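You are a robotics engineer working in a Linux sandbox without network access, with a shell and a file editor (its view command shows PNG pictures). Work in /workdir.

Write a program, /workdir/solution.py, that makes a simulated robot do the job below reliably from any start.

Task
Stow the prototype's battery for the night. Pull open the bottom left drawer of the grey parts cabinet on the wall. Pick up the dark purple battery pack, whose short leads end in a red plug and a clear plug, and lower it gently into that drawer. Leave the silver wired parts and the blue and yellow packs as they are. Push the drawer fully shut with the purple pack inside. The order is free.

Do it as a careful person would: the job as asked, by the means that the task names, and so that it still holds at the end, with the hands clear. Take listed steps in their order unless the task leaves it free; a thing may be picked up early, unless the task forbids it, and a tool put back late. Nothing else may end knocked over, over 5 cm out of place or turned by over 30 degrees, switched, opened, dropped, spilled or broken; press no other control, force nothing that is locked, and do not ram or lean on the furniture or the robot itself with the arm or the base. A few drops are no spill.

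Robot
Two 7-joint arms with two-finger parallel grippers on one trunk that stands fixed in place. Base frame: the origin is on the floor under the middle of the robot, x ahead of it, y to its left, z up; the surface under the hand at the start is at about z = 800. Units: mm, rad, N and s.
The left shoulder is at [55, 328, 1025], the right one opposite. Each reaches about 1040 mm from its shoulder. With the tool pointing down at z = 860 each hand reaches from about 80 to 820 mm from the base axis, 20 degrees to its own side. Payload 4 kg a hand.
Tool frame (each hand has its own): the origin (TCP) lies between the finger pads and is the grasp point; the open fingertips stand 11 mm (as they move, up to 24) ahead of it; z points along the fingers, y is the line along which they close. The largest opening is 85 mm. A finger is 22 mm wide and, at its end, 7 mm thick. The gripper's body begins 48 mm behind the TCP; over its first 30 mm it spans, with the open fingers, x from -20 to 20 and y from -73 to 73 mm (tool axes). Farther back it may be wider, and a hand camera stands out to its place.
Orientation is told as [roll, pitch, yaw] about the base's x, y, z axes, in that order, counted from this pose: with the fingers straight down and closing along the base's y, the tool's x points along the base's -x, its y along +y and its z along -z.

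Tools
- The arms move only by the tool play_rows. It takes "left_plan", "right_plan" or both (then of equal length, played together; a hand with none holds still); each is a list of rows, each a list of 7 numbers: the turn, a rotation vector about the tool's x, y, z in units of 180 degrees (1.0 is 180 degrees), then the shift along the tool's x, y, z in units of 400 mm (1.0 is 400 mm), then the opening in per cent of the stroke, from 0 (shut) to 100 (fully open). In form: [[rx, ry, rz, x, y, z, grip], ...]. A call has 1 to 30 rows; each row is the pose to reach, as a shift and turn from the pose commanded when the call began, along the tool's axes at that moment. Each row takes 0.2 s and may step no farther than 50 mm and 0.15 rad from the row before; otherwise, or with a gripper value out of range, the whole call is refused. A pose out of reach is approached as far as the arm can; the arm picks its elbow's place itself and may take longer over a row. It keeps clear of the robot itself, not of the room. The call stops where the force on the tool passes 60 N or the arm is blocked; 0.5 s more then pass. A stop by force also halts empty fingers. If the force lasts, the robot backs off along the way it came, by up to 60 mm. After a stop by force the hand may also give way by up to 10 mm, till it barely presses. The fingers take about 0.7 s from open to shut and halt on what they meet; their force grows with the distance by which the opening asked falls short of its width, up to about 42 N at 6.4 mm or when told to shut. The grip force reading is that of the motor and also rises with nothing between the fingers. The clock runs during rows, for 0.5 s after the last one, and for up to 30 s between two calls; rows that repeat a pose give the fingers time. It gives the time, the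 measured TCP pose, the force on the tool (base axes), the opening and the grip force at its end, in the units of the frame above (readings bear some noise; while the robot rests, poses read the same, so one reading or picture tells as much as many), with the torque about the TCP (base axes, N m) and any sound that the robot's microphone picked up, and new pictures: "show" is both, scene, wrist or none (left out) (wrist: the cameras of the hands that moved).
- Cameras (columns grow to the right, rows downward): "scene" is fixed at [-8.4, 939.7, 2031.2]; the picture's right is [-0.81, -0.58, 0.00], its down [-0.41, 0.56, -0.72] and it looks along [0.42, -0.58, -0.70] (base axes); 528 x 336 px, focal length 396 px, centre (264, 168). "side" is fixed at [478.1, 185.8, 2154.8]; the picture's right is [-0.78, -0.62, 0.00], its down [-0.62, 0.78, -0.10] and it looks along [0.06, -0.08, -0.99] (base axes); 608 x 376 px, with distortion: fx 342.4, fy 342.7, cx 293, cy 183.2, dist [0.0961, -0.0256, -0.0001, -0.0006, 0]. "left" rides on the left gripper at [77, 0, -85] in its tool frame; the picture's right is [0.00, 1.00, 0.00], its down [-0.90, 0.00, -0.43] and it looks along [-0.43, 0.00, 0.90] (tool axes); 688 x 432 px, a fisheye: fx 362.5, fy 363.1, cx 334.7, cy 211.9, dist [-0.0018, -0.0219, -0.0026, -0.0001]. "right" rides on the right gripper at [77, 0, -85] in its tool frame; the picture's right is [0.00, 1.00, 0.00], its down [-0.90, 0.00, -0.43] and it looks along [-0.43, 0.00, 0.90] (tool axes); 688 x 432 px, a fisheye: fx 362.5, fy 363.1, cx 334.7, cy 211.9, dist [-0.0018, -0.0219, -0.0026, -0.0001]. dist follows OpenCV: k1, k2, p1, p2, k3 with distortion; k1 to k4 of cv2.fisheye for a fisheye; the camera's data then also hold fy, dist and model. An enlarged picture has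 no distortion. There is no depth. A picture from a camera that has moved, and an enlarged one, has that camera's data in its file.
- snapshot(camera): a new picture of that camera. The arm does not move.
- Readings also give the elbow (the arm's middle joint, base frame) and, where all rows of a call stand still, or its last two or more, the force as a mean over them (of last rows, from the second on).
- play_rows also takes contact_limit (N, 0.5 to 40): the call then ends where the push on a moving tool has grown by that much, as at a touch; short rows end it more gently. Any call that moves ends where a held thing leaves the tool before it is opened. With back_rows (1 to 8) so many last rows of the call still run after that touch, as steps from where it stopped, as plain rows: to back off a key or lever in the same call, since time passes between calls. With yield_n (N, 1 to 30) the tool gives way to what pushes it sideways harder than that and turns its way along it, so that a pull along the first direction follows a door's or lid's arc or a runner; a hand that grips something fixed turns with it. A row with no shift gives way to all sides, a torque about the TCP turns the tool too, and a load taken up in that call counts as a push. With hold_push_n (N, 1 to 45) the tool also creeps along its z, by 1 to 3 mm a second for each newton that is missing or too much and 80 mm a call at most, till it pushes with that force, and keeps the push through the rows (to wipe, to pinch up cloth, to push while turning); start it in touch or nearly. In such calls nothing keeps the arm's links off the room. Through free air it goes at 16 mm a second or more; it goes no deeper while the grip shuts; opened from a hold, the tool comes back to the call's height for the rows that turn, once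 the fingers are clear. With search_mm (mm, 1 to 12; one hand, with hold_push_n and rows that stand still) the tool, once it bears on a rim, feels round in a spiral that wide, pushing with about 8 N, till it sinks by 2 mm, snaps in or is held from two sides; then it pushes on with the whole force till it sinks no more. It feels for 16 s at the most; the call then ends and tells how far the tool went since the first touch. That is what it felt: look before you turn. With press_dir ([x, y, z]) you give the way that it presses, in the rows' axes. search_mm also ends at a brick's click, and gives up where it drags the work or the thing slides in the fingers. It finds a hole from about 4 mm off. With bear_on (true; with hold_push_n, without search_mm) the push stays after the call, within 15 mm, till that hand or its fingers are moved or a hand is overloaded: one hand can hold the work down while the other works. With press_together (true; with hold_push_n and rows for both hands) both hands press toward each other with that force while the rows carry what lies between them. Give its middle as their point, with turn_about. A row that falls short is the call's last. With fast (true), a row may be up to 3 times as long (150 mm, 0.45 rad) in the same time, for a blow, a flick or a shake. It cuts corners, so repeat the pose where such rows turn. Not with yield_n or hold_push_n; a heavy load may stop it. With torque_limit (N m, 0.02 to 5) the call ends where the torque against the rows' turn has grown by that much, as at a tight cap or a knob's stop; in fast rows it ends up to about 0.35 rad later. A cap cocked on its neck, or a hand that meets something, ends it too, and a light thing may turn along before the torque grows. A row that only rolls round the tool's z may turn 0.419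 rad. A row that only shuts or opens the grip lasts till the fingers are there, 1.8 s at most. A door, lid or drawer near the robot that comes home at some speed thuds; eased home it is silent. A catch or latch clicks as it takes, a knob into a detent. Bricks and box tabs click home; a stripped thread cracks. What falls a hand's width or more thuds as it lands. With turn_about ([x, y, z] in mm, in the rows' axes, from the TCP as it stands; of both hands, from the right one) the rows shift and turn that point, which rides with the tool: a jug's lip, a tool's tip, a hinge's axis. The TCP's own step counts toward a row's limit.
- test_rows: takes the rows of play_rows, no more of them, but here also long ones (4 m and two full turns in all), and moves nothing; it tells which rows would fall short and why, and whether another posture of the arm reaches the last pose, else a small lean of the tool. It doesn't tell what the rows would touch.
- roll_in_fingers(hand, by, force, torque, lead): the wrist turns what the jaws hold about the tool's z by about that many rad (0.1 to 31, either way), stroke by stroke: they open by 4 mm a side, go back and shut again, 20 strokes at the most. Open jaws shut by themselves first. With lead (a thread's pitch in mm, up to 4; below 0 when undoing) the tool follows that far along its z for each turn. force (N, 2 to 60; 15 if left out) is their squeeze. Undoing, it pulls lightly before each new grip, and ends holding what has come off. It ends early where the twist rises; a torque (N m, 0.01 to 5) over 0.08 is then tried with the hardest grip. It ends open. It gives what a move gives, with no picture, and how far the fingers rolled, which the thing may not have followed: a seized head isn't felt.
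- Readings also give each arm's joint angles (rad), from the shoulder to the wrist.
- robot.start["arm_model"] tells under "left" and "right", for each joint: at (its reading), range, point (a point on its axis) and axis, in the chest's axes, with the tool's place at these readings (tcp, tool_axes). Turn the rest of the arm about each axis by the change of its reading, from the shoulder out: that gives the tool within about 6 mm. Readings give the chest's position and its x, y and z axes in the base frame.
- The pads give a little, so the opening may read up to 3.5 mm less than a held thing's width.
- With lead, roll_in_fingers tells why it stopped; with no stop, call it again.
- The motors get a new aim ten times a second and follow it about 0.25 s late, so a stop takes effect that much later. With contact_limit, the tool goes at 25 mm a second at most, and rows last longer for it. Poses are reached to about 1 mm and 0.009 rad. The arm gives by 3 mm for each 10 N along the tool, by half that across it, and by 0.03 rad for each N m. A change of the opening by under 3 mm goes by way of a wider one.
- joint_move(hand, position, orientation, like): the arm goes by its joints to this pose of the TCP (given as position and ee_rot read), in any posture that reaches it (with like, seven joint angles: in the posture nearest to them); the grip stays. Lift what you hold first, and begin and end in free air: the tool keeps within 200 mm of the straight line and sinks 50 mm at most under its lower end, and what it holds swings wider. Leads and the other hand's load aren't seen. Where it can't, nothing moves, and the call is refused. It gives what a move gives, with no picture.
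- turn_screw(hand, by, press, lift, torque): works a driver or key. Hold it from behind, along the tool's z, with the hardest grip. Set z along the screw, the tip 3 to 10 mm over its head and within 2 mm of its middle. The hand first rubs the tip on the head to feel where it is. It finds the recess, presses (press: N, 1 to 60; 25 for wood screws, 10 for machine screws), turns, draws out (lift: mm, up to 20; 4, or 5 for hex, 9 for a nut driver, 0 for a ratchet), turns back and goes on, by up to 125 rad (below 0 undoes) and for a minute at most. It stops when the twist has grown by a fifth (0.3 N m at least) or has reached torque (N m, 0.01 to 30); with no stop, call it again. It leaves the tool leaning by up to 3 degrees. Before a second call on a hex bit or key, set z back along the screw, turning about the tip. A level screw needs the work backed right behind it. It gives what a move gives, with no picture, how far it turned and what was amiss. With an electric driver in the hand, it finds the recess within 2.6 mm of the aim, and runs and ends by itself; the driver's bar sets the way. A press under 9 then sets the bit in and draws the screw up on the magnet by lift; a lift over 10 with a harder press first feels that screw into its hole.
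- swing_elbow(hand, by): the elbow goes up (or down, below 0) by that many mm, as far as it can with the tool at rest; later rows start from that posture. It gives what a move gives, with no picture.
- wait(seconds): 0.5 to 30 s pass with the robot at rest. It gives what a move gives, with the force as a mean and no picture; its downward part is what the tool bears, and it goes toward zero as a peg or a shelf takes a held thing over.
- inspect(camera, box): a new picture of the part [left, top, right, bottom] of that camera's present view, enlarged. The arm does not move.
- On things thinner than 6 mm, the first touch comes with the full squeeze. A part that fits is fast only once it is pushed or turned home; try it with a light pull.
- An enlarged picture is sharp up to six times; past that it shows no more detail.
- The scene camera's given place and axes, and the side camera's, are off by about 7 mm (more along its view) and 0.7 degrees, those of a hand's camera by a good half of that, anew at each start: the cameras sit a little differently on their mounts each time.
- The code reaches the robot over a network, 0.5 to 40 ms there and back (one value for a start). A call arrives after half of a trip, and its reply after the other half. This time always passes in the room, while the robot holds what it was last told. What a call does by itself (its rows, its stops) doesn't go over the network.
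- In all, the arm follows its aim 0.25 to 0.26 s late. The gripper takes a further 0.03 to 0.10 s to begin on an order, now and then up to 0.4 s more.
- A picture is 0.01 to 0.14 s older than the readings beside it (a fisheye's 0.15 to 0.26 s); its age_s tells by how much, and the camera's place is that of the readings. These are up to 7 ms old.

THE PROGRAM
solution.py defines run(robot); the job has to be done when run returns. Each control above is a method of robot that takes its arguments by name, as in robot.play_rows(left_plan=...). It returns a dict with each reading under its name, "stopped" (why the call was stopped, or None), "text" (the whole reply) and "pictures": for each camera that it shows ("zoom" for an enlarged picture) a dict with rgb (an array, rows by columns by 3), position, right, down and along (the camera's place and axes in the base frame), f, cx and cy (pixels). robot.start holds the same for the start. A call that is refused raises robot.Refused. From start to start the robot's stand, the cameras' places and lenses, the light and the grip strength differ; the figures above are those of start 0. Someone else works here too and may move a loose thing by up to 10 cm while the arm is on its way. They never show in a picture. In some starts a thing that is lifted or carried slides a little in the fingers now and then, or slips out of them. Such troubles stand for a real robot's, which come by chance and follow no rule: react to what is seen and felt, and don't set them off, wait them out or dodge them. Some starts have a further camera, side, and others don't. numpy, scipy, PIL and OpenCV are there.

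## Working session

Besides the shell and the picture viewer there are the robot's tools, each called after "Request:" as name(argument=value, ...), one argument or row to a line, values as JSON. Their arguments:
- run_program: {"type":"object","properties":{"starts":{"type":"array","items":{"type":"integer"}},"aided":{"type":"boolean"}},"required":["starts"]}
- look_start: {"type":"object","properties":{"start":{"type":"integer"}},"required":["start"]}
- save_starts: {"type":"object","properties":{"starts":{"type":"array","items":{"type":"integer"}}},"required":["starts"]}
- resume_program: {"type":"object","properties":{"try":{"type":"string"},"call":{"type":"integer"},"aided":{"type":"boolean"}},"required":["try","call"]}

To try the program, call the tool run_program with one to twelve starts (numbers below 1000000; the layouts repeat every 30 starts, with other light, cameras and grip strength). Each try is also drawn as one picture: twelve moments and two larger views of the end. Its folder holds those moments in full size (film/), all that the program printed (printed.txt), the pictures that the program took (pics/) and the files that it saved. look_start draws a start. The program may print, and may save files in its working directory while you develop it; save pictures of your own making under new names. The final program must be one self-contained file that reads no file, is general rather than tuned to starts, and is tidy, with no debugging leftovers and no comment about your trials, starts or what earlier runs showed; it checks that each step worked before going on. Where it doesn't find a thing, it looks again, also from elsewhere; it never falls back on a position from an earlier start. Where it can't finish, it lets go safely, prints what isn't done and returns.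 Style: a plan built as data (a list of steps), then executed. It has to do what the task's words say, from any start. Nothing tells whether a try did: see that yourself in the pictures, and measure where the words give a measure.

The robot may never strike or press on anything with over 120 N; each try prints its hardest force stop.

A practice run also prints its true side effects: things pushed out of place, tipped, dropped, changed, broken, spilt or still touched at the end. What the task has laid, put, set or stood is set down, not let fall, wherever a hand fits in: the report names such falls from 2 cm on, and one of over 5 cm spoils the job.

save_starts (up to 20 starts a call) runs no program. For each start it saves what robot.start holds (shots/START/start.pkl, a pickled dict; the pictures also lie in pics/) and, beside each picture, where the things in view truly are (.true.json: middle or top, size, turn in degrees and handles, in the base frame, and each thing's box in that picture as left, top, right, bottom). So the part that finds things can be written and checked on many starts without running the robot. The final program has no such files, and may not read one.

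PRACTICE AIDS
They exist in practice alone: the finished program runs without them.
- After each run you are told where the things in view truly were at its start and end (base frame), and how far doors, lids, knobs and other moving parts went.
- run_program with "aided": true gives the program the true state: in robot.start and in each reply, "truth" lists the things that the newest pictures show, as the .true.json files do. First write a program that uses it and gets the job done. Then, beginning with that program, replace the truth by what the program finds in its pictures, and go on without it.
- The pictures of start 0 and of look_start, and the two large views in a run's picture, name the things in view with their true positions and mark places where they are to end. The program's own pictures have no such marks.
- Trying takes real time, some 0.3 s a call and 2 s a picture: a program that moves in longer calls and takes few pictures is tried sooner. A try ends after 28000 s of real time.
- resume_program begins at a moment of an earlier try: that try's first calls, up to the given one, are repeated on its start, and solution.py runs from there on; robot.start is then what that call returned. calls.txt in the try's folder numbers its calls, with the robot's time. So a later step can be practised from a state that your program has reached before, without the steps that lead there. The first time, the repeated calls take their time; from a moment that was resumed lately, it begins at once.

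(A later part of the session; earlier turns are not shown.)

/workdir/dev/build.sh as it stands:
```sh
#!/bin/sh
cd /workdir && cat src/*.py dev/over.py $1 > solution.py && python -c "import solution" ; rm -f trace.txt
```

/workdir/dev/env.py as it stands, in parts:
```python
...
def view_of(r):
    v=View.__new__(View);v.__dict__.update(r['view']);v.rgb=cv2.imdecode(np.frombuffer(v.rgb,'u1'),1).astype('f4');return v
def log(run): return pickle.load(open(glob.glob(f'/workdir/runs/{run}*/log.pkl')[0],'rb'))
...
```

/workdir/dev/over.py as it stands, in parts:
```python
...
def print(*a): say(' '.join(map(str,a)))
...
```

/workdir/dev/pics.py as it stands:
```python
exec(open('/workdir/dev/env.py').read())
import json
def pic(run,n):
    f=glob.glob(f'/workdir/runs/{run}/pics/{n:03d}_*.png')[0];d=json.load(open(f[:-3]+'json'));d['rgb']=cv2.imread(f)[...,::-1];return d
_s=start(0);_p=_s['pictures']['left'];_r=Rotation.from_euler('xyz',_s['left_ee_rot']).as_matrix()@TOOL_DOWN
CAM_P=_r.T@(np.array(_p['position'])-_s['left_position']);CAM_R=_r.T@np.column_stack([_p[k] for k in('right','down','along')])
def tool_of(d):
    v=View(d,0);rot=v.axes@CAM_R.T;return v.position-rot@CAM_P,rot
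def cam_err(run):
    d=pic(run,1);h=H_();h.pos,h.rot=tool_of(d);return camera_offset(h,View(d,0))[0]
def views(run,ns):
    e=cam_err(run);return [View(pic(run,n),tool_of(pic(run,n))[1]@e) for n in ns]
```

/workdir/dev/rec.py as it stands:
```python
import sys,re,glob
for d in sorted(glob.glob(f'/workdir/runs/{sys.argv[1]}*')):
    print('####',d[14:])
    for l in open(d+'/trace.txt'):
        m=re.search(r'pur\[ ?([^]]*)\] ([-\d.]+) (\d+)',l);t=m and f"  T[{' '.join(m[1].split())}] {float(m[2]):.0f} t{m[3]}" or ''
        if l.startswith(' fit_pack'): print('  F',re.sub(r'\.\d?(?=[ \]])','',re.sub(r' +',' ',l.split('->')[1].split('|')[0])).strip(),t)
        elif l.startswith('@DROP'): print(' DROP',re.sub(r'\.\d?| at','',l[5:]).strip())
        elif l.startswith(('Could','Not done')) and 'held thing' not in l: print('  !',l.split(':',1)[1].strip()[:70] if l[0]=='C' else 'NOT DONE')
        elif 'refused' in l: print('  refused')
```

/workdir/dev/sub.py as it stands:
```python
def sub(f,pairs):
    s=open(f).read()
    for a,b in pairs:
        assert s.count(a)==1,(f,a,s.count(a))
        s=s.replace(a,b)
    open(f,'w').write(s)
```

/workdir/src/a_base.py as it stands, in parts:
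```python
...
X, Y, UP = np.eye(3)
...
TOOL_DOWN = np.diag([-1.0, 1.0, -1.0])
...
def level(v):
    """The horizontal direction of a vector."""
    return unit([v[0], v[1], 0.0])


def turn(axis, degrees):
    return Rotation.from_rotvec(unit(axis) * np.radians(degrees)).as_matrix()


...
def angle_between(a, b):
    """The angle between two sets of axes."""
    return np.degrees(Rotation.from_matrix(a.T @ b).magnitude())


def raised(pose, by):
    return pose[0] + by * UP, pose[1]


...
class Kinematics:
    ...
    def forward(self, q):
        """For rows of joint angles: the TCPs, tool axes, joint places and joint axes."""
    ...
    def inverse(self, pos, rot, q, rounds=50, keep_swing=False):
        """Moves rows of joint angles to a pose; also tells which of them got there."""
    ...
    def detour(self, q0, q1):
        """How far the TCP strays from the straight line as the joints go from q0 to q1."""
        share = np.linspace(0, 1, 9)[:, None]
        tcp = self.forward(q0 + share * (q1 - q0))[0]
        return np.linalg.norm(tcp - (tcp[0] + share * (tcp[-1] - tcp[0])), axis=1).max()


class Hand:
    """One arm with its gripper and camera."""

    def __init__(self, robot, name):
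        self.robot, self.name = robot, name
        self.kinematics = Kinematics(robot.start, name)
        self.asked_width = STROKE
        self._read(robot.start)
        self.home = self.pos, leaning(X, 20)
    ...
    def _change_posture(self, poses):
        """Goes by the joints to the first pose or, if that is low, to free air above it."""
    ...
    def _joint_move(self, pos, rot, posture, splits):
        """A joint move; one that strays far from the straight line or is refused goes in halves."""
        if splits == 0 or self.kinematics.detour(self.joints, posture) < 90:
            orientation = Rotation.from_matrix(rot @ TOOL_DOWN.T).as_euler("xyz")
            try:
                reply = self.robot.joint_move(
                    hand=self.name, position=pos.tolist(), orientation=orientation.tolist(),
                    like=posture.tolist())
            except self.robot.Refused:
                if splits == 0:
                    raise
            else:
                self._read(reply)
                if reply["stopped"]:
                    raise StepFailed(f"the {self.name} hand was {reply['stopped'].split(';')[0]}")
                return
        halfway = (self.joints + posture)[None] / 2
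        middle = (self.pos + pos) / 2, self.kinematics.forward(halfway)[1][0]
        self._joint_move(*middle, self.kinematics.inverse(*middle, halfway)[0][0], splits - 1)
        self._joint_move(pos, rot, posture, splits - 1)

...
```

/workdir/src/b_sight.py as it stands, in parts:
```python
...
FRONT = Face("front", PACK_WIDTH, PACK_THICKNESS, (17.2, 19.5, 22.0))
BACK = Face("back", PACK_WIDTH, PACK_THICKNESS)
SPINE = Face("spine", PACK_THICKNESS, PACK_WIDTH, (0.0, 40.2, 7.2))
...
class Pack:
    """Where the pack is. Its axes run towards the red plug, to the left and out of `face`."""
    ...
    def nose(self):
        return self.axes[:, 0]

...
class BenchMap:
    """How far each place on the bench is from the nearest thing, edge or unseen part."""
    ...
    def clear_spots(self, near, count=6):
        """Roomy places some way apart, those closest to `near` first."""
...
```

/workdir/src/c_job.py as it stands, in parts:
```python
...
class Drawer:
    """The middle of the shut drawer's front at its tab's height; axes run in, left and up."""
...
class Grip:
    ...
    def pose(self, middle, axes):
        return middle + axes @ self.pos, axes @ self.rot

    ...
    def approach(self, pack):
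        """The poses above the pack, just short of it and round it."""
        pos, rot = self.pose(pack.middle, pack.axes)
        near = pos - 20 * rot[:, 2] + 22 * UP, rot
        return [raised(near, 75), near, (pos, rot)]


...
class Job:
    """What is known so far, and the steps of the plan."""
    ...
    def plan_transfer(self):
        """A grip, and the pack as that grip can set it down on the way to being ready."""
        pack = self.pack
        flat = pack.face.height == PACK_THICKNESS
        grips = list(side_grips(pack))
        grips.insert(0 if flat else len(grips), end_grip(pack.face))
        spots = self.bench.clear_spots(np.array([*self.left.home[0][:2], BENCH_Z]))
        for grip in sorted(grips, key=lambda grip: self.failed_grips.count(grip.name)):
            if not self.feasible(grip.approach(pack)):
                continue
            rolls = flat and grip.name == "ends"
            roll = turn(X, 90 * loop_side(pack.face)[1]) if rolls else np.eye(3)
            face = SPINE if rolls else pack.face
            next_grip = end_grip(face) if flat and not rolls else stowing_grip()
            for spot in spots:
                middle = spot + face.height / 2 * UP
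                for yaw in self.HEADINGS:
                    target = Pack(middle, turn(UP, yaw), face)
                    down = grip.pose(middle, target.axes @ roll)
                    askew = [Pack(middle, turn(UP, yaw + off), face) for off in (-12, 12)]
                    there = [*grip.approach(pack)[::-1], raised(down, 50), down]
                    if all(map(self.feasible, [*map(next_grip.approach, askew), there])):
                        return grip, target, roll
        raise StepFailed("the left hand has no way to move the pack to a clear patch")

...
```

```bash
cd /workdir && cat > dev/t16.py <<'E'
exec(open('/workdir/dev/pics.py').read())
class R:
    start=start(0);Refused=KeyError
    def joint_move(hand,position,orientation,like):
        q=np.array(like);k=h.kinematics;tcp,tool,_,_=k.forward(q[None])
        rot=Rotation.from_euler('xyz',orientation).as_matrix()@TOOL_DOWN
        path=k.forward(h.joints+np.linspace(0,1,9)[:,None]*(q-h.joints))[0]
        print('  jm',np.round(position),'z',rot[:,2],q,'ikerr %.0f %.0f'%(np.linalg.norm(tcp[0]-position),angle_between(tool[0],rot)),'detour %.0f'%k.detour(h.joints,q),'minz %.0f'%path[:,2].min())
        return {'left_position':position,'left_ee_rot':orientation,'left_joint angles':like,'left_gripper_width':85,'stopped':None}
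job=Job(R);job.drawer=Drawer(np.array([881.5,76,1106.]),np.eye(3))
h=job.left;k=h.kinematics;print(k.low,k.high)
def setq(q):
    h.joints=np.array(q);t,r,_,_=k.forward(h.joints[None]);h.pos,h.rot=t[0],r[0];print('at',h.pos,h.rot[:,2],h.rot[:,0])
h.rise=lambda z:None
L=log('039_start44');W=[view_of(r) for r in L if r['hand']=='left' and not r['args']][1:5];job.bench=BenchMap(W)
print(job.bench.clear_spots(np.array([374,335,800.])))
for yaw,m in((-53,[361,283,808.]),(131,[351,297,808.])):
    job.pack=p=Pack(np.array(m),turn(UP,yaw),FRONT)
    setq([0.8,0.1,0.4,1.9,-2.9,-1.2,1.5])
    g,tg,roll=job.plan_transfer();print(g.name,tg.middle,tg.nose)
    down=g.pose(tg.middle,tg.axes@roll)
    h._change_posture([*g.approach(p)[:2],raised(down,50),down])
    print('home');setq([0.8,0.1,0.4,1.9,-2.9,-1.2,1.5]);h._change_posture([h.home])
E
python dev/t16.py
```

```text
[-3.05 -2.2  -3.05  0.03 -3.05 -2.04 -3.05] [3.05 2.2  3.05 2.53 3.05 2.04 3.05]
[array([350., 305., 800.]), array([405., 380., 800.]), array([400., 565., 800.]), array([425., 470., 800.]), array([290., 235., 800.]), array([380., 220., 800.])]
at [ 379.08  268.36 1016.  ] [ 0.07  0.26 -0.96] [0.4  0.88 0.26]
sides 0 1 [350. 305. 808.] [-0.64  0.77  0.  ]
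  jm [ 373.  274. 1020.] z [ 0.86  0.23 -0.46] [ 0.33 -0.06 -0.81  2.43 -1.71 -1.04 -0.11] ikerr 110 13 detour 65 minz 1014
  jm [ 367.  279. 1023.] z [ 0.91 -0.17 -0.38] [ 0.29 -0.95  0.11  2.43 -1.17 -0.07  0.96] ikerr 313 29 detour 49 minz 1088
  jm [ 361.  285. 1027.] z [ 0.77 -0.32 -0.55] [ 0.44 -0.65  0.54  2.43 -0.83  0.19  1.6 ] ikerr 169 16 detour 13 minz 1178
  jm [ 355.  290. 1030.] z [ 0.06 -0.08 -0.99] [-0.48 -0.04 -0.5   1.95 -0.11  1.16  0.94] ikerr 0 0 detour 61 minz 1030
home
at [ 379.08  268.36 1016.  ] [ 0.07  0.26 -0.96] [0.4  0.88 0.26]
  jm [ 378.  285. 1044.] z [ 0.83  0.26 -0.49] [ 0.45 -0.18 -0.55  2.43 -1.8  -0.94 -0.05] ikerr 79 9 detour 53 minz 1016
  jm [ 376.  302. 1073.] z [ 0.96 -0.17 -0.23] [ 0.53 -1.09  0.31  2.43 -1.17 -0.28  0.68] ikerr 304 28 detour 56 minz 1099
  jm [ 375.  318. 1101.] z [ 0.88 -0.39 -0.26] [ 0.7  -1.    0.81  2.43 -0.51  0.04  0.84] ikerr 170 16 detour 17 minz 1235
  jm [ 374.  335. 1130.] z [ 0.34 -0.   -0.94] [-0.03 -0.26  0.    1.86 -0.01  1.18  0.03] ikerr 0 0 detour 63 minz 1130
at [ 379.08  268.36 1016.  ] [ 0.07  0.26 -0.96] [0.4  0.88 0.26]
ends [350. 305. 814.] [-0.57 -0.82  0.  ]
  jm [ 378.  280. 1020.] z [ 0.79  0.25 -0.56] [-0.07 -0.2  -0.9   2.43 -1.82 -0.73  0.91] ikerr 76 8 detour 53 minz 1016
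  jm [ 376.  292. 1023.] z [ 0.79 -0.42 -0.45] [-0.83 -0.16  0.07  2.43 -1.43  1.08  2.77] ikerr 135 17 detour 69 minz 1039
  jm [ 375.  304. 1027.] z [ 0.05 -0.69 -0.73] [-0.89  0.26 -0.41  1.95 -0.6   1.34  2.59] ikerr 0 0 detour 34 minz 1027
  jm [ 373.  316. 1030.] z [-0.31 -0.27 -0.91] [-0.84  0.47 -1.    1.63  0.07  1.53  2.25] ikerr 0 0 detour 26 minz 1020
home
at [ 379.08  268.36 1016.  ] [ 0.07  0.26 -0.96] [0.4  0.88 0.26]
  jm [ 378.  285. 1044.] z [ 0.83  0.26 -0.49] [ 0.45 -0.18 -0.55  2.43 -1.8  -0.94 -0.05] ikerr 79 9 detour 53 minz 1016
  jm [ 376.  302. 1073.] z [ 0.96 -0.17 -0.23] [ 0.53 -1.09  0.31  2.43 -1.17 -0.28  0.68] ikerr 304 28 detour 56 minz 1099
  jm [ 375.  318. 1101.] z [ 0.88 -0.39 -0.26] [ 0.7  -1.    0.81  2.43 -0.51  0.04  0.84] ikerr 170 16 detour 17 minz 1235
  jm [ 374.  335. 1130.] z [ 0.34 -0.   -0.94] [-0.03 -0.26  0.    1.86 -0.01  1.18  0.03] ikerr 0 0 detour 63 minz 1130
```

```bash
cd /workdir && python - <<'E'
exec(open('dev/sub.py').read())
sub('src/a_base.py',[
("""        halfway = (self.joints + posture)[None] / 2
        middle = (self.pos + pos) / 2, self.kinematics.forward(halfway)[1][0]
        self._joint_move(*middle, self.kinematics.inverse(*middle, halfway)[0][0], splits - 1)
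""","""        self._joint_move(*self.kinematics.halfway(self.joints, posture), splits - 1)
"""),
("""        return np.linalg.norm(tcp - (tcp[0] + share * (tcp[-1] - tcp[0])), axis=1).max()
""","""        return np.linalg.norm(tcp - (tcp[0] + share * (tcp[-1] - tcp[0])), axis=1).max()

    def halfway(self, q0, q1):
        \"\"\"A place, tool axes and posture between two postures, near the TCP's straight line.\"\"\"
        q = np.array([q0, (q0 + q1) / 2, q1])
        (first, swung, last), (_, rot, _), _, _ = self.forward(q)
        swung[2] = max(swung[2], min(first[2], last[2]))
        places = np.linspace((first + last) / 2, swung, 7)
        postures, good = self.inverse(places, rot, q[[1] * len(places)])
        return places[good.argmax()], rot, postures[good.argmax()]
""")])
sub('src/c_job.py',[
("""            for spot in spots:
                middle = spot + face.height / 2 * UP
                for yaw in self.HEADINGS:
                    target = Pack(middle, turn(UP, yaw), face)
                    down = grip.pose(middle, target.axes @ roll)
                    askew = [Pack(middle, turn(UP, yaw + off), face) for off in (-12, 12)]
                    there = [*grip.approach(pack)[::-1], raised(down, 50), down]
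                    if all(map(self.feasible, [*map(next_grip.approach, askew), there])):
                        return grip, target, roll
""","""            for spot, yaw in product(spots, self.HEADINGS):
                middle = spot + face.height / 2 * UP
                target = Pack(middle, turn(UP, yaw), face)
                outward = level(middle - self.left.kinematics.shoulder)
                if next_grip.name == "ends" and target.axes @ next_grip.rot[:, 2] @ outward < 0:
                    continue
                down = grip.pose(middle, target.axes @ roll)
                askew = [Pack(middle, turn(UP, yaw + off), face) for off in (-12, 12)]
                there = [*grip.approach(pack)[::-1], raised(down, 50), down]
                if all(map(self.feasible, [*map(next_grip.approach, askew), there])):
                    return grip, target, roll
""")])
E
python dev/t16.py
cat > dev/t17.py <<'E'
exec(open('/workdir/dev/t16.py').read().split("for yaw,m in")[0])
for face in(FRONT,BACK):
  for m in([361,283,808.],[600,450,808.],[617,664,817.],[700,250,808.]):
    for yaw in range(-180,180,45):
        job.pack=p=Pack(np.array(m),turn(UP,yaw),face);h.joints=np.array([-0.3,0.4,0.2,1.8,0,0.8,0]);t=time.time();out=[]
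        for i in range(3):
            try: g,tg,roll=job.plan_transfer()
            except StepFailed: out.append('NONE');break
            out.append(f"{g.name}->{tg.face.name}{tg.middle[:2].astype(int)}{np.degrees(np.arctan2(tg.nose[1],tg.nose[0])):.0f}");job.pack=tg
            if tg.face is SPINE: break
        print(face.name,m[:2],yaw,' | '.join(out),'%.1fs'%(time.time()-t))
E
timeout 550 python dev/t17.py
```

```text
[-3.05 -2.2  -3.05  0.03 -3.05 -2.04 -3.05] [3.05 2.2  3.05 2.53 3.05 2.04 3.05]
[array([350., 305., 800.]), array([405., 380., 800.]), array([400., 565., 800.]), array([425., 470., 800.]), array([290., 235., 800.]), array([380., 220., 800.])]
at [ 379.08  268.36 1016.  ] [ 0.07  0.26 -0.96] [0.4  0.88 0.26]
sides 0 1 [405. 380. 808.] [-0.82 -0.57  0.  ]
  jm [ 464.  251. 1082.] z [ 0.78  0.41 -0.47] [ 1.13  0.08  0.24  2.26 -1.82 -1.09  0.49] ikerr 0 0 detour 54 minz 1016
  jm [ 548.  235. 1148.] z [ 0.91 -0.17 -0.38] [ 0.95 -0.17  0.66  2.31 -0.57 -0.26  0.34] ikerr 0 0 detour 60 minz 1082
  jm [ 355.  290. 1030.] z [ 0.06 -0.08 -0.99] [-0.48 -0.04 -0.5   1.95 -0.11  1.16  0.94] ikerr 0 0 detour 58 minz 1030
home
at [ 379.08  268.36 1016.  ] [ 0.07  0.26 -0.96] [0.4  0.88 0.26]
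  jm [ 462.  261. 1120.] z [ 0.77  0.37 -0.52] [ 1.1  -0.06  0.24  2.18 -1.93 -1.1   0.54] ikerr 0 0 detour 42 minz 1016
  jm [ 544.  253. 1224.] z [ 0.96 -0.17 -0.23] [ 1.06 -0.34  0.68  2.27 -0.84 -0.36  0.26] ikerr 0 0 detour 48 minz 1120
  jm [ 459.  294. 1177.] z [ 0.76 -0.37 -0.53] [ 0.59 -0.44  0.63  2.16 -0.47  0.5   0.41] ikerr 0 0 detour 21 minz 1177
  jm [ 374.  335. 1130.] z [ 0.34 -0.   -0.94] [-0.03 -0.26  0.    1.86 -0.01  1.18  0.03] ikerr 0 0 detour 22 minz 1130
at [ 379.08  268.36 1016.  ] [ 0.07  0.26 -0.96] [0.4  0.88 0.26]
ends [350. 305. 814.] [-0.57 -0.82  0.  ]
  jm [ 455.  236. 1051.] z [ 0.66  0.09 -0.75] [ 0.49 -0.1  -0.06  2.21 -2.32 -0.61  1.68] ikerr 0 0 detour 29 minz 1016
  jm [ 531.  204. 1087.] z [ 0.79 -0.42 -0.45] [-0.3   0.01 -0.28  2.33 -2.04  0.51  2.63] ikerr 0 0 detour 25 minz 1051
  jm [ 452.  260. 1058.] z [ 0.12 -0.81 -0.58] [-0.83  0.39 -0.48  1.84 -0.78  1.31  2.63] ikerr 0 0 detour 73 minz 1058
  jm [ 373.  316. 1030.] z [-0.31 -0.27 -0.91] [-0.84  0.47 -1.    1.63  0.07  1.53  2.25] ikerr 0 0 detour 39 minz 1029
home
at [ 379.08  268.36 1016.  ] [ 0.07  0.26 -0.96] [0.4  0.88 0.26]
  jm [ 462.  261. 1120.] z [ 0.77  0.37 -0.52] [ 1.1  -0.06  0.24  2.18 -1.93 -1.1   0.54] ikerr 0 0 detour 42 minz 1016
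  jm [ 544.  253. 1224.] z [ 0.96 -0.17 -0.23] [ 1.06 -0.34  0.68  2.27 -0.84 -0.36  0.26] ikerr 0 0 detour 48 minz 1120
  jm [ 459.  294. 1177.] z [ 0.76 -0.37 -0.53] [ 0.59 -0.44  0.63  2.16 -0.47  0.5   0.41] ikerr 0 0 detour 21 minz 1177
  jm [ 374.  335. 1130.] z [ 0.34 -0.   -0.94] [-0.03 -0.26  0.    1.86 -0.01  1.18  0.03] ikerr 0 0 detour 22 minz 1130
[-3.05 -2.2  -3.05  0.03 -3.05 -2.04 -3.05] [3.05 2.2  3.05 2.53 3.05 2.04 3.05]
[array([350., 305., 800.]), array([405., 380., 800.]), array([400., 565., 800.]), array([425., 470., 800.]), array([290., 235., 800.]), array([380., 220., 800.])]
front [361, 283] -180 ends->spine[350 305]-125 0.9s
front [361, 283] -135 sides 0 1->front[405 380]-145 | ends->spine[350 305]-125 2.9s
front [361, 283] -90 sides 0 1->front[405 380]-145 | ends->spine[350 305]-125 3.0s
front [361, 283] -45 sides 0 1->front[405 380]-145 | ends->spine[350 305]-125 3.1s
front [361, 283] 0 ends->spine[350 305]-125 1.0s
front [361, 283] 45 ends->spine[350 305]-125 1.0s
front [361, 283] 90 ends->spine[350 305]-125 1.0s
front [361, 283] 135 ends->spine[350 305]-125 0.9s
front [600, 450] -180 ends->spine[350 305]-125 0.9s
front [600, 450] -135 ends->spine[350 305]-125 0.9s
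front [600, 450] -90 ends->spine[350 305]-125 1.0s
front [600, 450] -45 ends->spine[350 305]-125 1.0s
front [600, 450] 0 ends->spine[350 305]-125 1.0s
front [600, 450] 45 sides 0 1->front[405 380]-145 | ends->spine[350 305]-125 3.1s
front [600, 450] 90 sides 0 1->front[405 380]-145 | ends->spine[350 305]-125 2.8s
front [600, 450] 135 sides 0 1->front[405 380]-145 | ends->spine[350 305]-125 2.7s
front [617, 664] -180 sides 0 -1->front[405 380]-145 | ends->spine[350 305]-125 2.4s
front [617, 664] -135 ends->spine[350 305]-125 0.9s
front [617, 664] -90 ends->spine[350 305]-125 1.0s
front [617, 664] -45 ends->spine[350 305]-125 0.8s
front [617, 664] 0 ends->spine[350 305]-125 1.0s
front [617, 664] 45 sides 0 1->front[405 380]-145 | ends->spine[350 305]-125 2.7s
front [617, 664] 90 sides 0 1->front[405 380]-145 | ends->spine[350 305]-125 2.2s
front [617, 664] 135 sides 0 1->front[405 380]-145 | ends->spine[350 305]-125 1.8s
front [700, 250] -180 ends->spine[350 305]-125 0.6s
front [700, 250] -135 ends->spine[350 305]-125 0.6s
front [700, 250] -90 ends->spine[350 305]-125 0.6s
front [700, 250] -45 ends->spine[350 305]-125 0.9s
front [700, 250] 0 sides 0 1->front[405 380]-145 | ends->spine[350 305]-125 2.9s
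front [700, 250] 45 sides 0 1->front[405 380]-145 | ends->spine[350 305]-125 3.1s
front [700, 250] 90 sides 0 1->front[405 380]-145 | ends->spine[350 305]-125 2.8s
front [700, 250] 135 sides 0 -1->front[405 380]-145 | ends->spine[350 305]-125 2.9s
back [361, 283] -180 ends->spine[350 305]130 1.4s
back [361, 283] -135 ends->spine[350 305]130 1.4s
back [361, 283] -90 ends->spine[350 305]130 1.4s
back [361, 283] -45 ends->spine[350 305]130 1.5s
back [361, 283] 0 ends->spine[350 305]130 1.4s
back [361, 283] 45 sides 0 1->back[400 565]60 | ends->spine[350 305]130 4.6s
back [361, 283] 90 sides 0 1->back[400 565]60 | ends->spine[350 305]130 4.2s
back [361, 283] 135 sides 0 1->back[400 565]60 | ends->spine[350 305]130 3.8s
back [600, 450] -180 ends->spine[350 305]130 1.1s
back [600, 450] -135 sides 0 1->back[400 565]60 | ends->spine[350 305]130 4.1s
back [600, 450] -90 sides 0 1->back[400 565]60 | ends->spine[350 305]130 5.2s
back [600, 450] -45 sides 0 1->back[400 565]60 | ends->spine[350 305]130 3.5s
back [600, 450] 0 ends->spine[350 305]130 0.9s
back [600, 450] 45 ends->spine[350 305]130 1.0s
back [600, 450] 90 ends->spine[350 305]130 1.2s
back [600, 450] 135 ends->spine[350 305]130 1.5s
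back [617, 664] -180 ends->spine[350 305]130 1.5s
back [617, 664] -135 sides 0 -1->back[350 305]0 | ends->spine[350 305]130 2.5s
back [617, 664] -90 sides 0 1->back[400 565]60 | ends->spine[350 305]130 4.4s
back [617, 664] -45 sides 0 1->back[400 565]60 | ends->spine[350 305]130 4.3s
back [617, 664] 0 sides 0 1->back[400 565]60 | ends->spine[350 305]130 3.3s
back [617, 664] 45 ends->spine[350 305]130 1.0s
back [617, 664] 90 ends->spine[350 305]130 1.2s
back [617, 664] 135 ends->spine[350 305]130 1.2s
back [700, 250] -180 sides 0 -1->back[350 305]0 | ends->spine[350 305]130 2.7s
back [700, 250] -135 sides 0 1->back[400 565]60 | ends->spine[350 305]130 3.8s
back [700, 250] -90 sides 0 1->back[400 565]60 | ends->spine[350 305]130 3.6s
back [700, 250] -45 sides 0 1->back[400 565]60 | ends->spine[350 305]130 3.9s
back [700, 250] 0 ends->spine[350 305]130 1.1s
back [700, 250] 45 ends->spine[350 305]130 1.0s
back [700, 250] 90 ends->spine[350 305]130 1.0s
back [700, 250] 135 ends->spine[350 305]130 1.3s
```

```bash
cd /workdir; grep -n "def halfway" src/a_base.py; dev/build.sh dev/scen_nose.py; awk 'length>100' src/*.py
```

```text
258:    def halfway(self, q0, q1):
```

Request:
run_program(
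  starts=[44,46,47,48],
  aided=true,
)

```text
start 44: the program ran to its end; ended at 351 s after 207 calls; force stops 0; side effects: none; picture: runs/040_start44/film.png
truly, at the start (base frame, mm): bottom left parts cabinet drawer middle [955.0, 76.0, 1089.0], slid to 0.0 (shut 0.0, open 125.0); purple battery pack middle [619.0, 605.0, 843.0], turned -88.0 degrees; bottom left parts cabinet drawer inside top [956.0, 76.0, 1072.0], turned -90.0 degrees; parts dish middle [600.0, -295.0, 821.0], turned -90.0 degrees; bare spare frame middle [534.0, -130.0, 801.0], turned -20.0 degrees; red battery plug middle [608.0, 541.0, 846.0], turned 162.0 degrees; blue spare pack middle [620.0, 205.0, 808.0], turned 0.0 degrees
truly, at the end (base frame, mm): bottom left parts cabinet drawer middle [955.0, 76.0, 1089.0], slid to 0.0 (shut 0.0, open 125.0); purple battery pack middle [352.0, 311.0, 814.0], turned -125.0 degrees; bottom left parts cabinet drawer inside top [956.0, 76.0, 1072.0], turned -90.0 degrees; black sleeved pack cable middle [364.0, 344.0, 827.0]; red balance lead middle [379.0, 347.0, 811.0]; black balance lead middle [379.0, 348.0, 809.0]; black balance lead middle [379.0, 349.0, 807.0]; black pack lead middle [354.0, 300.0, 808.0]; black balance lead middle [378.0, 350.0, 805.0]; clear balance plug middle [396.0, 367.0, 814.0], turned -138.0 degrees; red pack lead middle [355.0, 300.0, 807.0]; red battery plug middle [318.0, 256.0, 822.0], turned 66.0 degrees; blue spare pack middle [620.0, 205.0, 808.0], turned 0.0 degrees; parts dish middle [600.0, -295.0, 821.0], turned -90.0 degrees; yellow spare pack middle [620.0, 135.0, 808.0], turned 0.0 degrees; axle carrier middle [628.0, 606.0, 823.0], turned -87.0 degrees
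truly, parts that move: bottom left parts cabinet drawer slides from 0 (shut) to 125 (open) mm: 0 at the start, 0 to 0 on the way, 0 at the end; charger mode dial turns from -40 (shut) to 40 (open) degrees: -40 at the start, -40 to -40 on the way, -40 at the end

start 46: the program ran to its end; ended at 366 s after 219 calls; force stops 0; side effects: none; picture: runs/040_start46/film.png
truly, at the start (base frame, mm): bottom left parts cabinet drawer middle [955.0, 76.0, 1089.0], slid to 0.0 (shut 0.0, open 125.0); purple battery pack middle [619.0, 605.0, 843.0], turned -88.0 degrees; bottom left parts cabinet drawer inside top [956.0, 76.0, 1072.0], turned -90.0 degrees; parts dish middle [600.0, -295.0, 821.0], turned -90.0 degrees; bare spare frame middle [534.0, -130.0, 801.0], turned -20.0 degrees; red battery plug middle [608.0, 541.0, 846.0], turned 162.0 degrees; blue spare pack middle [620.0, 205.0, 808.0], turned 0.0 degrees
truly, at the end (base frame, mm): bottom left parts cabinet drawer middle [955.0, 76.0, 1089.0], slid to 0.0 (shut 0.0, open 125.0); purple battery pack middle [349.0, 296.0, 814.0], turned -125.0 degrees; bottom left parts cabinet drawer inside top [956.0, 76.0, 1072.0], turned -90.0 degrees; black sleeved pack cable middle [363.0, 328.0, 828.0]; red balance lead middle [377.0, 333.0, 810.0]; black pack lead middle [351.0, 286.0, 808.0]; black balance lead middle [376.0, 333.0, 809.0]; red pack lead middle [352.0, 285.0, 807.0]; black balance lead middle [376.0, 334.0, 807.0]; red battery plug middle [315.0, 241.0, 821.0], turned 68.0 degrees; black balance lead middle [376.0, 335.0, 805.0]; clear balance plug middle [395.0, 351.0, 814.0], turned -126.0 degrees; blue spare pack middle [620.0, 205.0, 808.0], turned 0.0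 degrees; parts dish middle [600.0, -295.0, 821.0], turned -90.0 degrees; yellow spare pack middle [620.0, 135.0, 808.0], turned 0.0 degrees; bare spare frame middle [534.0, -130.0, 801.0], turned -20.0 degrees
truly, parts that move: bottom left parts cabinet drawer slides from 0 (shut) to 125 (open) mm: 0 at the start, 0 to 0 on the way, 0 at the end; charger mode dial turns from -40 (shut) to 40 (open) degrees: -40 at the start, -40 to -40 on the way, -40 at the end

start 47: the program did not end by itself; ended at 59 s after 33 calls; force stops 0; side effects: the physics blew up; wally+ is still touched; frame hub is still touched; frame ring is still touched; wire is still touched; wire is still touched; picture: runs/040_start47/film.png
truly, at the start (base frame, mm): bottom left parts cabinet drawer middle [955.0, 76.0, 1089.0], slid to 0.0 (shut 0.0, open 125.0); purple battery pack middle [619.0, 605.0, 843.0], turned -88.0 degrees; bottom left parts cabinet drawer inside top [956.0, 76.0, 1072.0], turned -90.0 degrees; parts dish middle [600.0, -295.0, 821.0], turned -90.0 degrees; bare spare frame middle [534.0, -130.0, 801.0], turned -20.0 degrees; red battery plug middle [608.0, 541.0, 846.0], turned 162.0 degrees; blue spare pack middle [620.0, 205.0, 808.0], turned 0.0 degrees
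truly, parts that move: bottom left parts cabinet drawer slides from 0 (shut) to 125 (open) mm: 0 at the start, 0 to 0 on the way, 0 at the end; charger mode dial turns from -40 (shut) to 40 (open) degrees: -40 at the start, -40 to -40 on the way, -40 at the end

start 48: the program ran to its end; ended at 168 s after 112 calls; force stops 0; side effects: none; picture: runs/040_start48/film.png
truly, at the start (base frame, mm): bottom left parts cabinet drawer middle [955.0, 76.0, 1089.0], slid to 0.0 (shut 0.0, open 125.0); purple battery pack middle [619.0, 605.0, 843.0], turned -88.0 degrees; parts dish middle [600.0, -295.0, 821.0], turned -90.0 degrees; bare spare frame middle [534.0, -130.0, 801.0], turned -20.0 degrees; red battery plug middle [608.0, 541.0, 846.0], turned 162.0 degrees; blue spare pack middle [620.0, 205.0, 808.0], turned 0.0 degrees
truly, at the end (base frame, mm): bottom left parts cabinet drawer middle [955.0, 76.0, 1089.0], slid to 0.0 (shut 0.0, open 125.0); purple battery pack middle [487.0, 740.0, 811.0], turned -86.0 degrees; red pack lead middle [495.0, 733.0, 818.0]; black pack lead middle [495.0, 733.0, 817.0]; red balance lead middle [487.0, 786.0, 812.0]; red battery plug middle [481.0, 676.0, 815.0], turned 165.0 degrees; black balance lead middle [489.0, 786.0, 811.0]; black balance lead middle [491.0, 787.0, 810.0]; black balance lead middle [492.0, 788.0, 809.0]; clear balance plug middle [482.0, 811.0, 817.0], turned -149.0 degrees; black sleeved pack cable middle [469.0, 773.0, 805.0]; LED strip offcut middle [594.0, 638.0, 804.0]; axle carrier middle [628.0, 607.0, 823.0], turned -85.0 degrees; sleeved voltage regulator middle [647.0, 606.0, 840.0], turned -89.0 degrees; red power socket middle [670.0, 634.0, 824.0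], turned 68.0 degrees; brown logic power wire middle [687.0, 767.0, 802.0]
truly, parts that move: bottom left parts cabinet drawer slides from 0 (shut) to 125 (open) mm: 0 at the start, 0 to 0 on the way, 0 at the end; charger mode dial turns from -40 (shut) to 40 (open) degrees: -40 at the start, -40 to -40 on the way, -40 at the end
```

```bash
cd /workdir && python dev/rec.py 040 | cut -c1-110 | grep -v "^  F"; tail -8 runs/040_start47/trace.txt | cut -c1-220; tail -3 runs/040_start47/calls.txt; grep -A3 "STOP" runs/040_start48/trace.txt | cut -c1-180 | head -24
```

```text
#### 040_start44
  ! the fingers were held up on their way to the pack.
  refused
#### 040_start46
  ! the fingers were held up on their way to the pack.
  ! not ready.
#### 040_start47
#### 040_start48
  ! NOT DONE
      [27] l [607.4 604.5 858.8] w62.7 F[-0.2 -0.3  2.4] q[-1.2  0.9 -0.8  2.  -0.1 -0.2  0.9] el1298.8 
      [28] l [607.4 604.6 901.2] w62.7 F[ 0.5 -0.6 -0.9] q[-1.2  0.8 -0.8  1.9 -0.1 -0.1  0.8] el1331.3 
      [30] l [390.  600.3 895.9] w62.7 F[-0.2  0.6 -1. ] q[-2.   0.8 -1.1  2.4  0.2 -0.1  0.9] el1317.0 
      [31] l [393.4 598.7 848.9] w62.7 F[-0.2  0.6 -1. ] q[-1.9  0.9 -1.   2.4  0.2 -0.2  1. ] el1285.3 
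      [32] l [394.3 599.3 826.5] w62.7 F[-0.6  0.3  1.1] q[-1.8  1.  -0.9  2.4  0.3 -0.3  1. ] el1265.9 STOP
   [33] stopped: stopped in row 1: the simulation cannot go on; the commanded pose is now the mea
      [33] l [ 935.6  591.3 1819.2] w61.1 F[9842410.  3218175.  4709393.8] q[-0.4  0.2 -0.2  0.5  0.1 -0.1  0.2] el1440.7 STOP
   [33] heard: click
31 56.2 s play_rows
32 59.1 s play_rows
33 59.5 s play_rows
      [29] l [605.2 606.6 902.3] w0.0 F[ 0.5  0.5 -0.2] q[-1.2  0.8 -0.8  1.9 -0.1 -0.1  0.9] el1328.0 STOP
Could not arrange: the left hand was stopped in row 7 (left hand): the held thing left the tool.
== [29] 52.2s free the left hand
      [30] l [605.2 606.7 902.3] w11.9 F[-1.3  0.3 -0.7] q[-1.2  0.8 -0.8  1.9 -0.1 -0.1  0.9] el1328.0 
--
      [66] l [459.5 647.  896. ] w0.3 F[-3.   2.9  1. ] q[-1.8  1.  -1.3  2.1 -1.8 -0.4  2.8] el1269.5 STOP
   [66] heard: thud
Could not arrange: the left hand was stopped in row 8 (left hand): the held thing left the tool.
== [66] 102.1s free the left hand
--
      [109] l [493.1 735.8 887.4] w0.0 F[0.2 0.4 0.8] q[-0.8  1.  -0.4  0.9 -2.5 -1.6  1.8] el1251.9 STOP
Could not arrange: the left hand was stopped in row 8 (left hand): the held thing left the tool.
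== [109] 163.9s free the left hand
      [110] l [493.8 737.  888. ] w12.1 F[ 0.7 -1.1 -0.7] q[-0.8  1.  -0.4  0.9 -2.5 -1.6  1.9] el1255.0 
```

```bash
cd /workdir && cat src/*.py > solution.py && python -c "import solution" && awk 'length>100' solution.py; python -m pyflakes solution.py 2>&1 | head; python - <<'E'
import ast,re
s=open('/workdir/solution.py').read();t=ast.parse(s)
names=[n.name for n in ast.walk(t) if isinstance(n,(ast.FunctionDef,ast.ClassDef))]+[x.id for n in t.body if isinstance(n,ast.Assign) for x in ast.walk(n.targets[0]) if isinstance(x,ast.Name)]+[a.asname or a.name for n in t.body if isinstance(n,(ast.Import,ast.ImportFrom)) for a in n.names]
print([n for n in names if len(re.findall(r'\b'+n+r'\b',s))<2])
print(re.findall(r'open\(|truth|pickle|trial|debug',s))
E
cp solution.py dev/final_041.py
```

```text
python3.13: No module named pyflakes
[]
['open(', 'open(', 'open(', 'open(']
```

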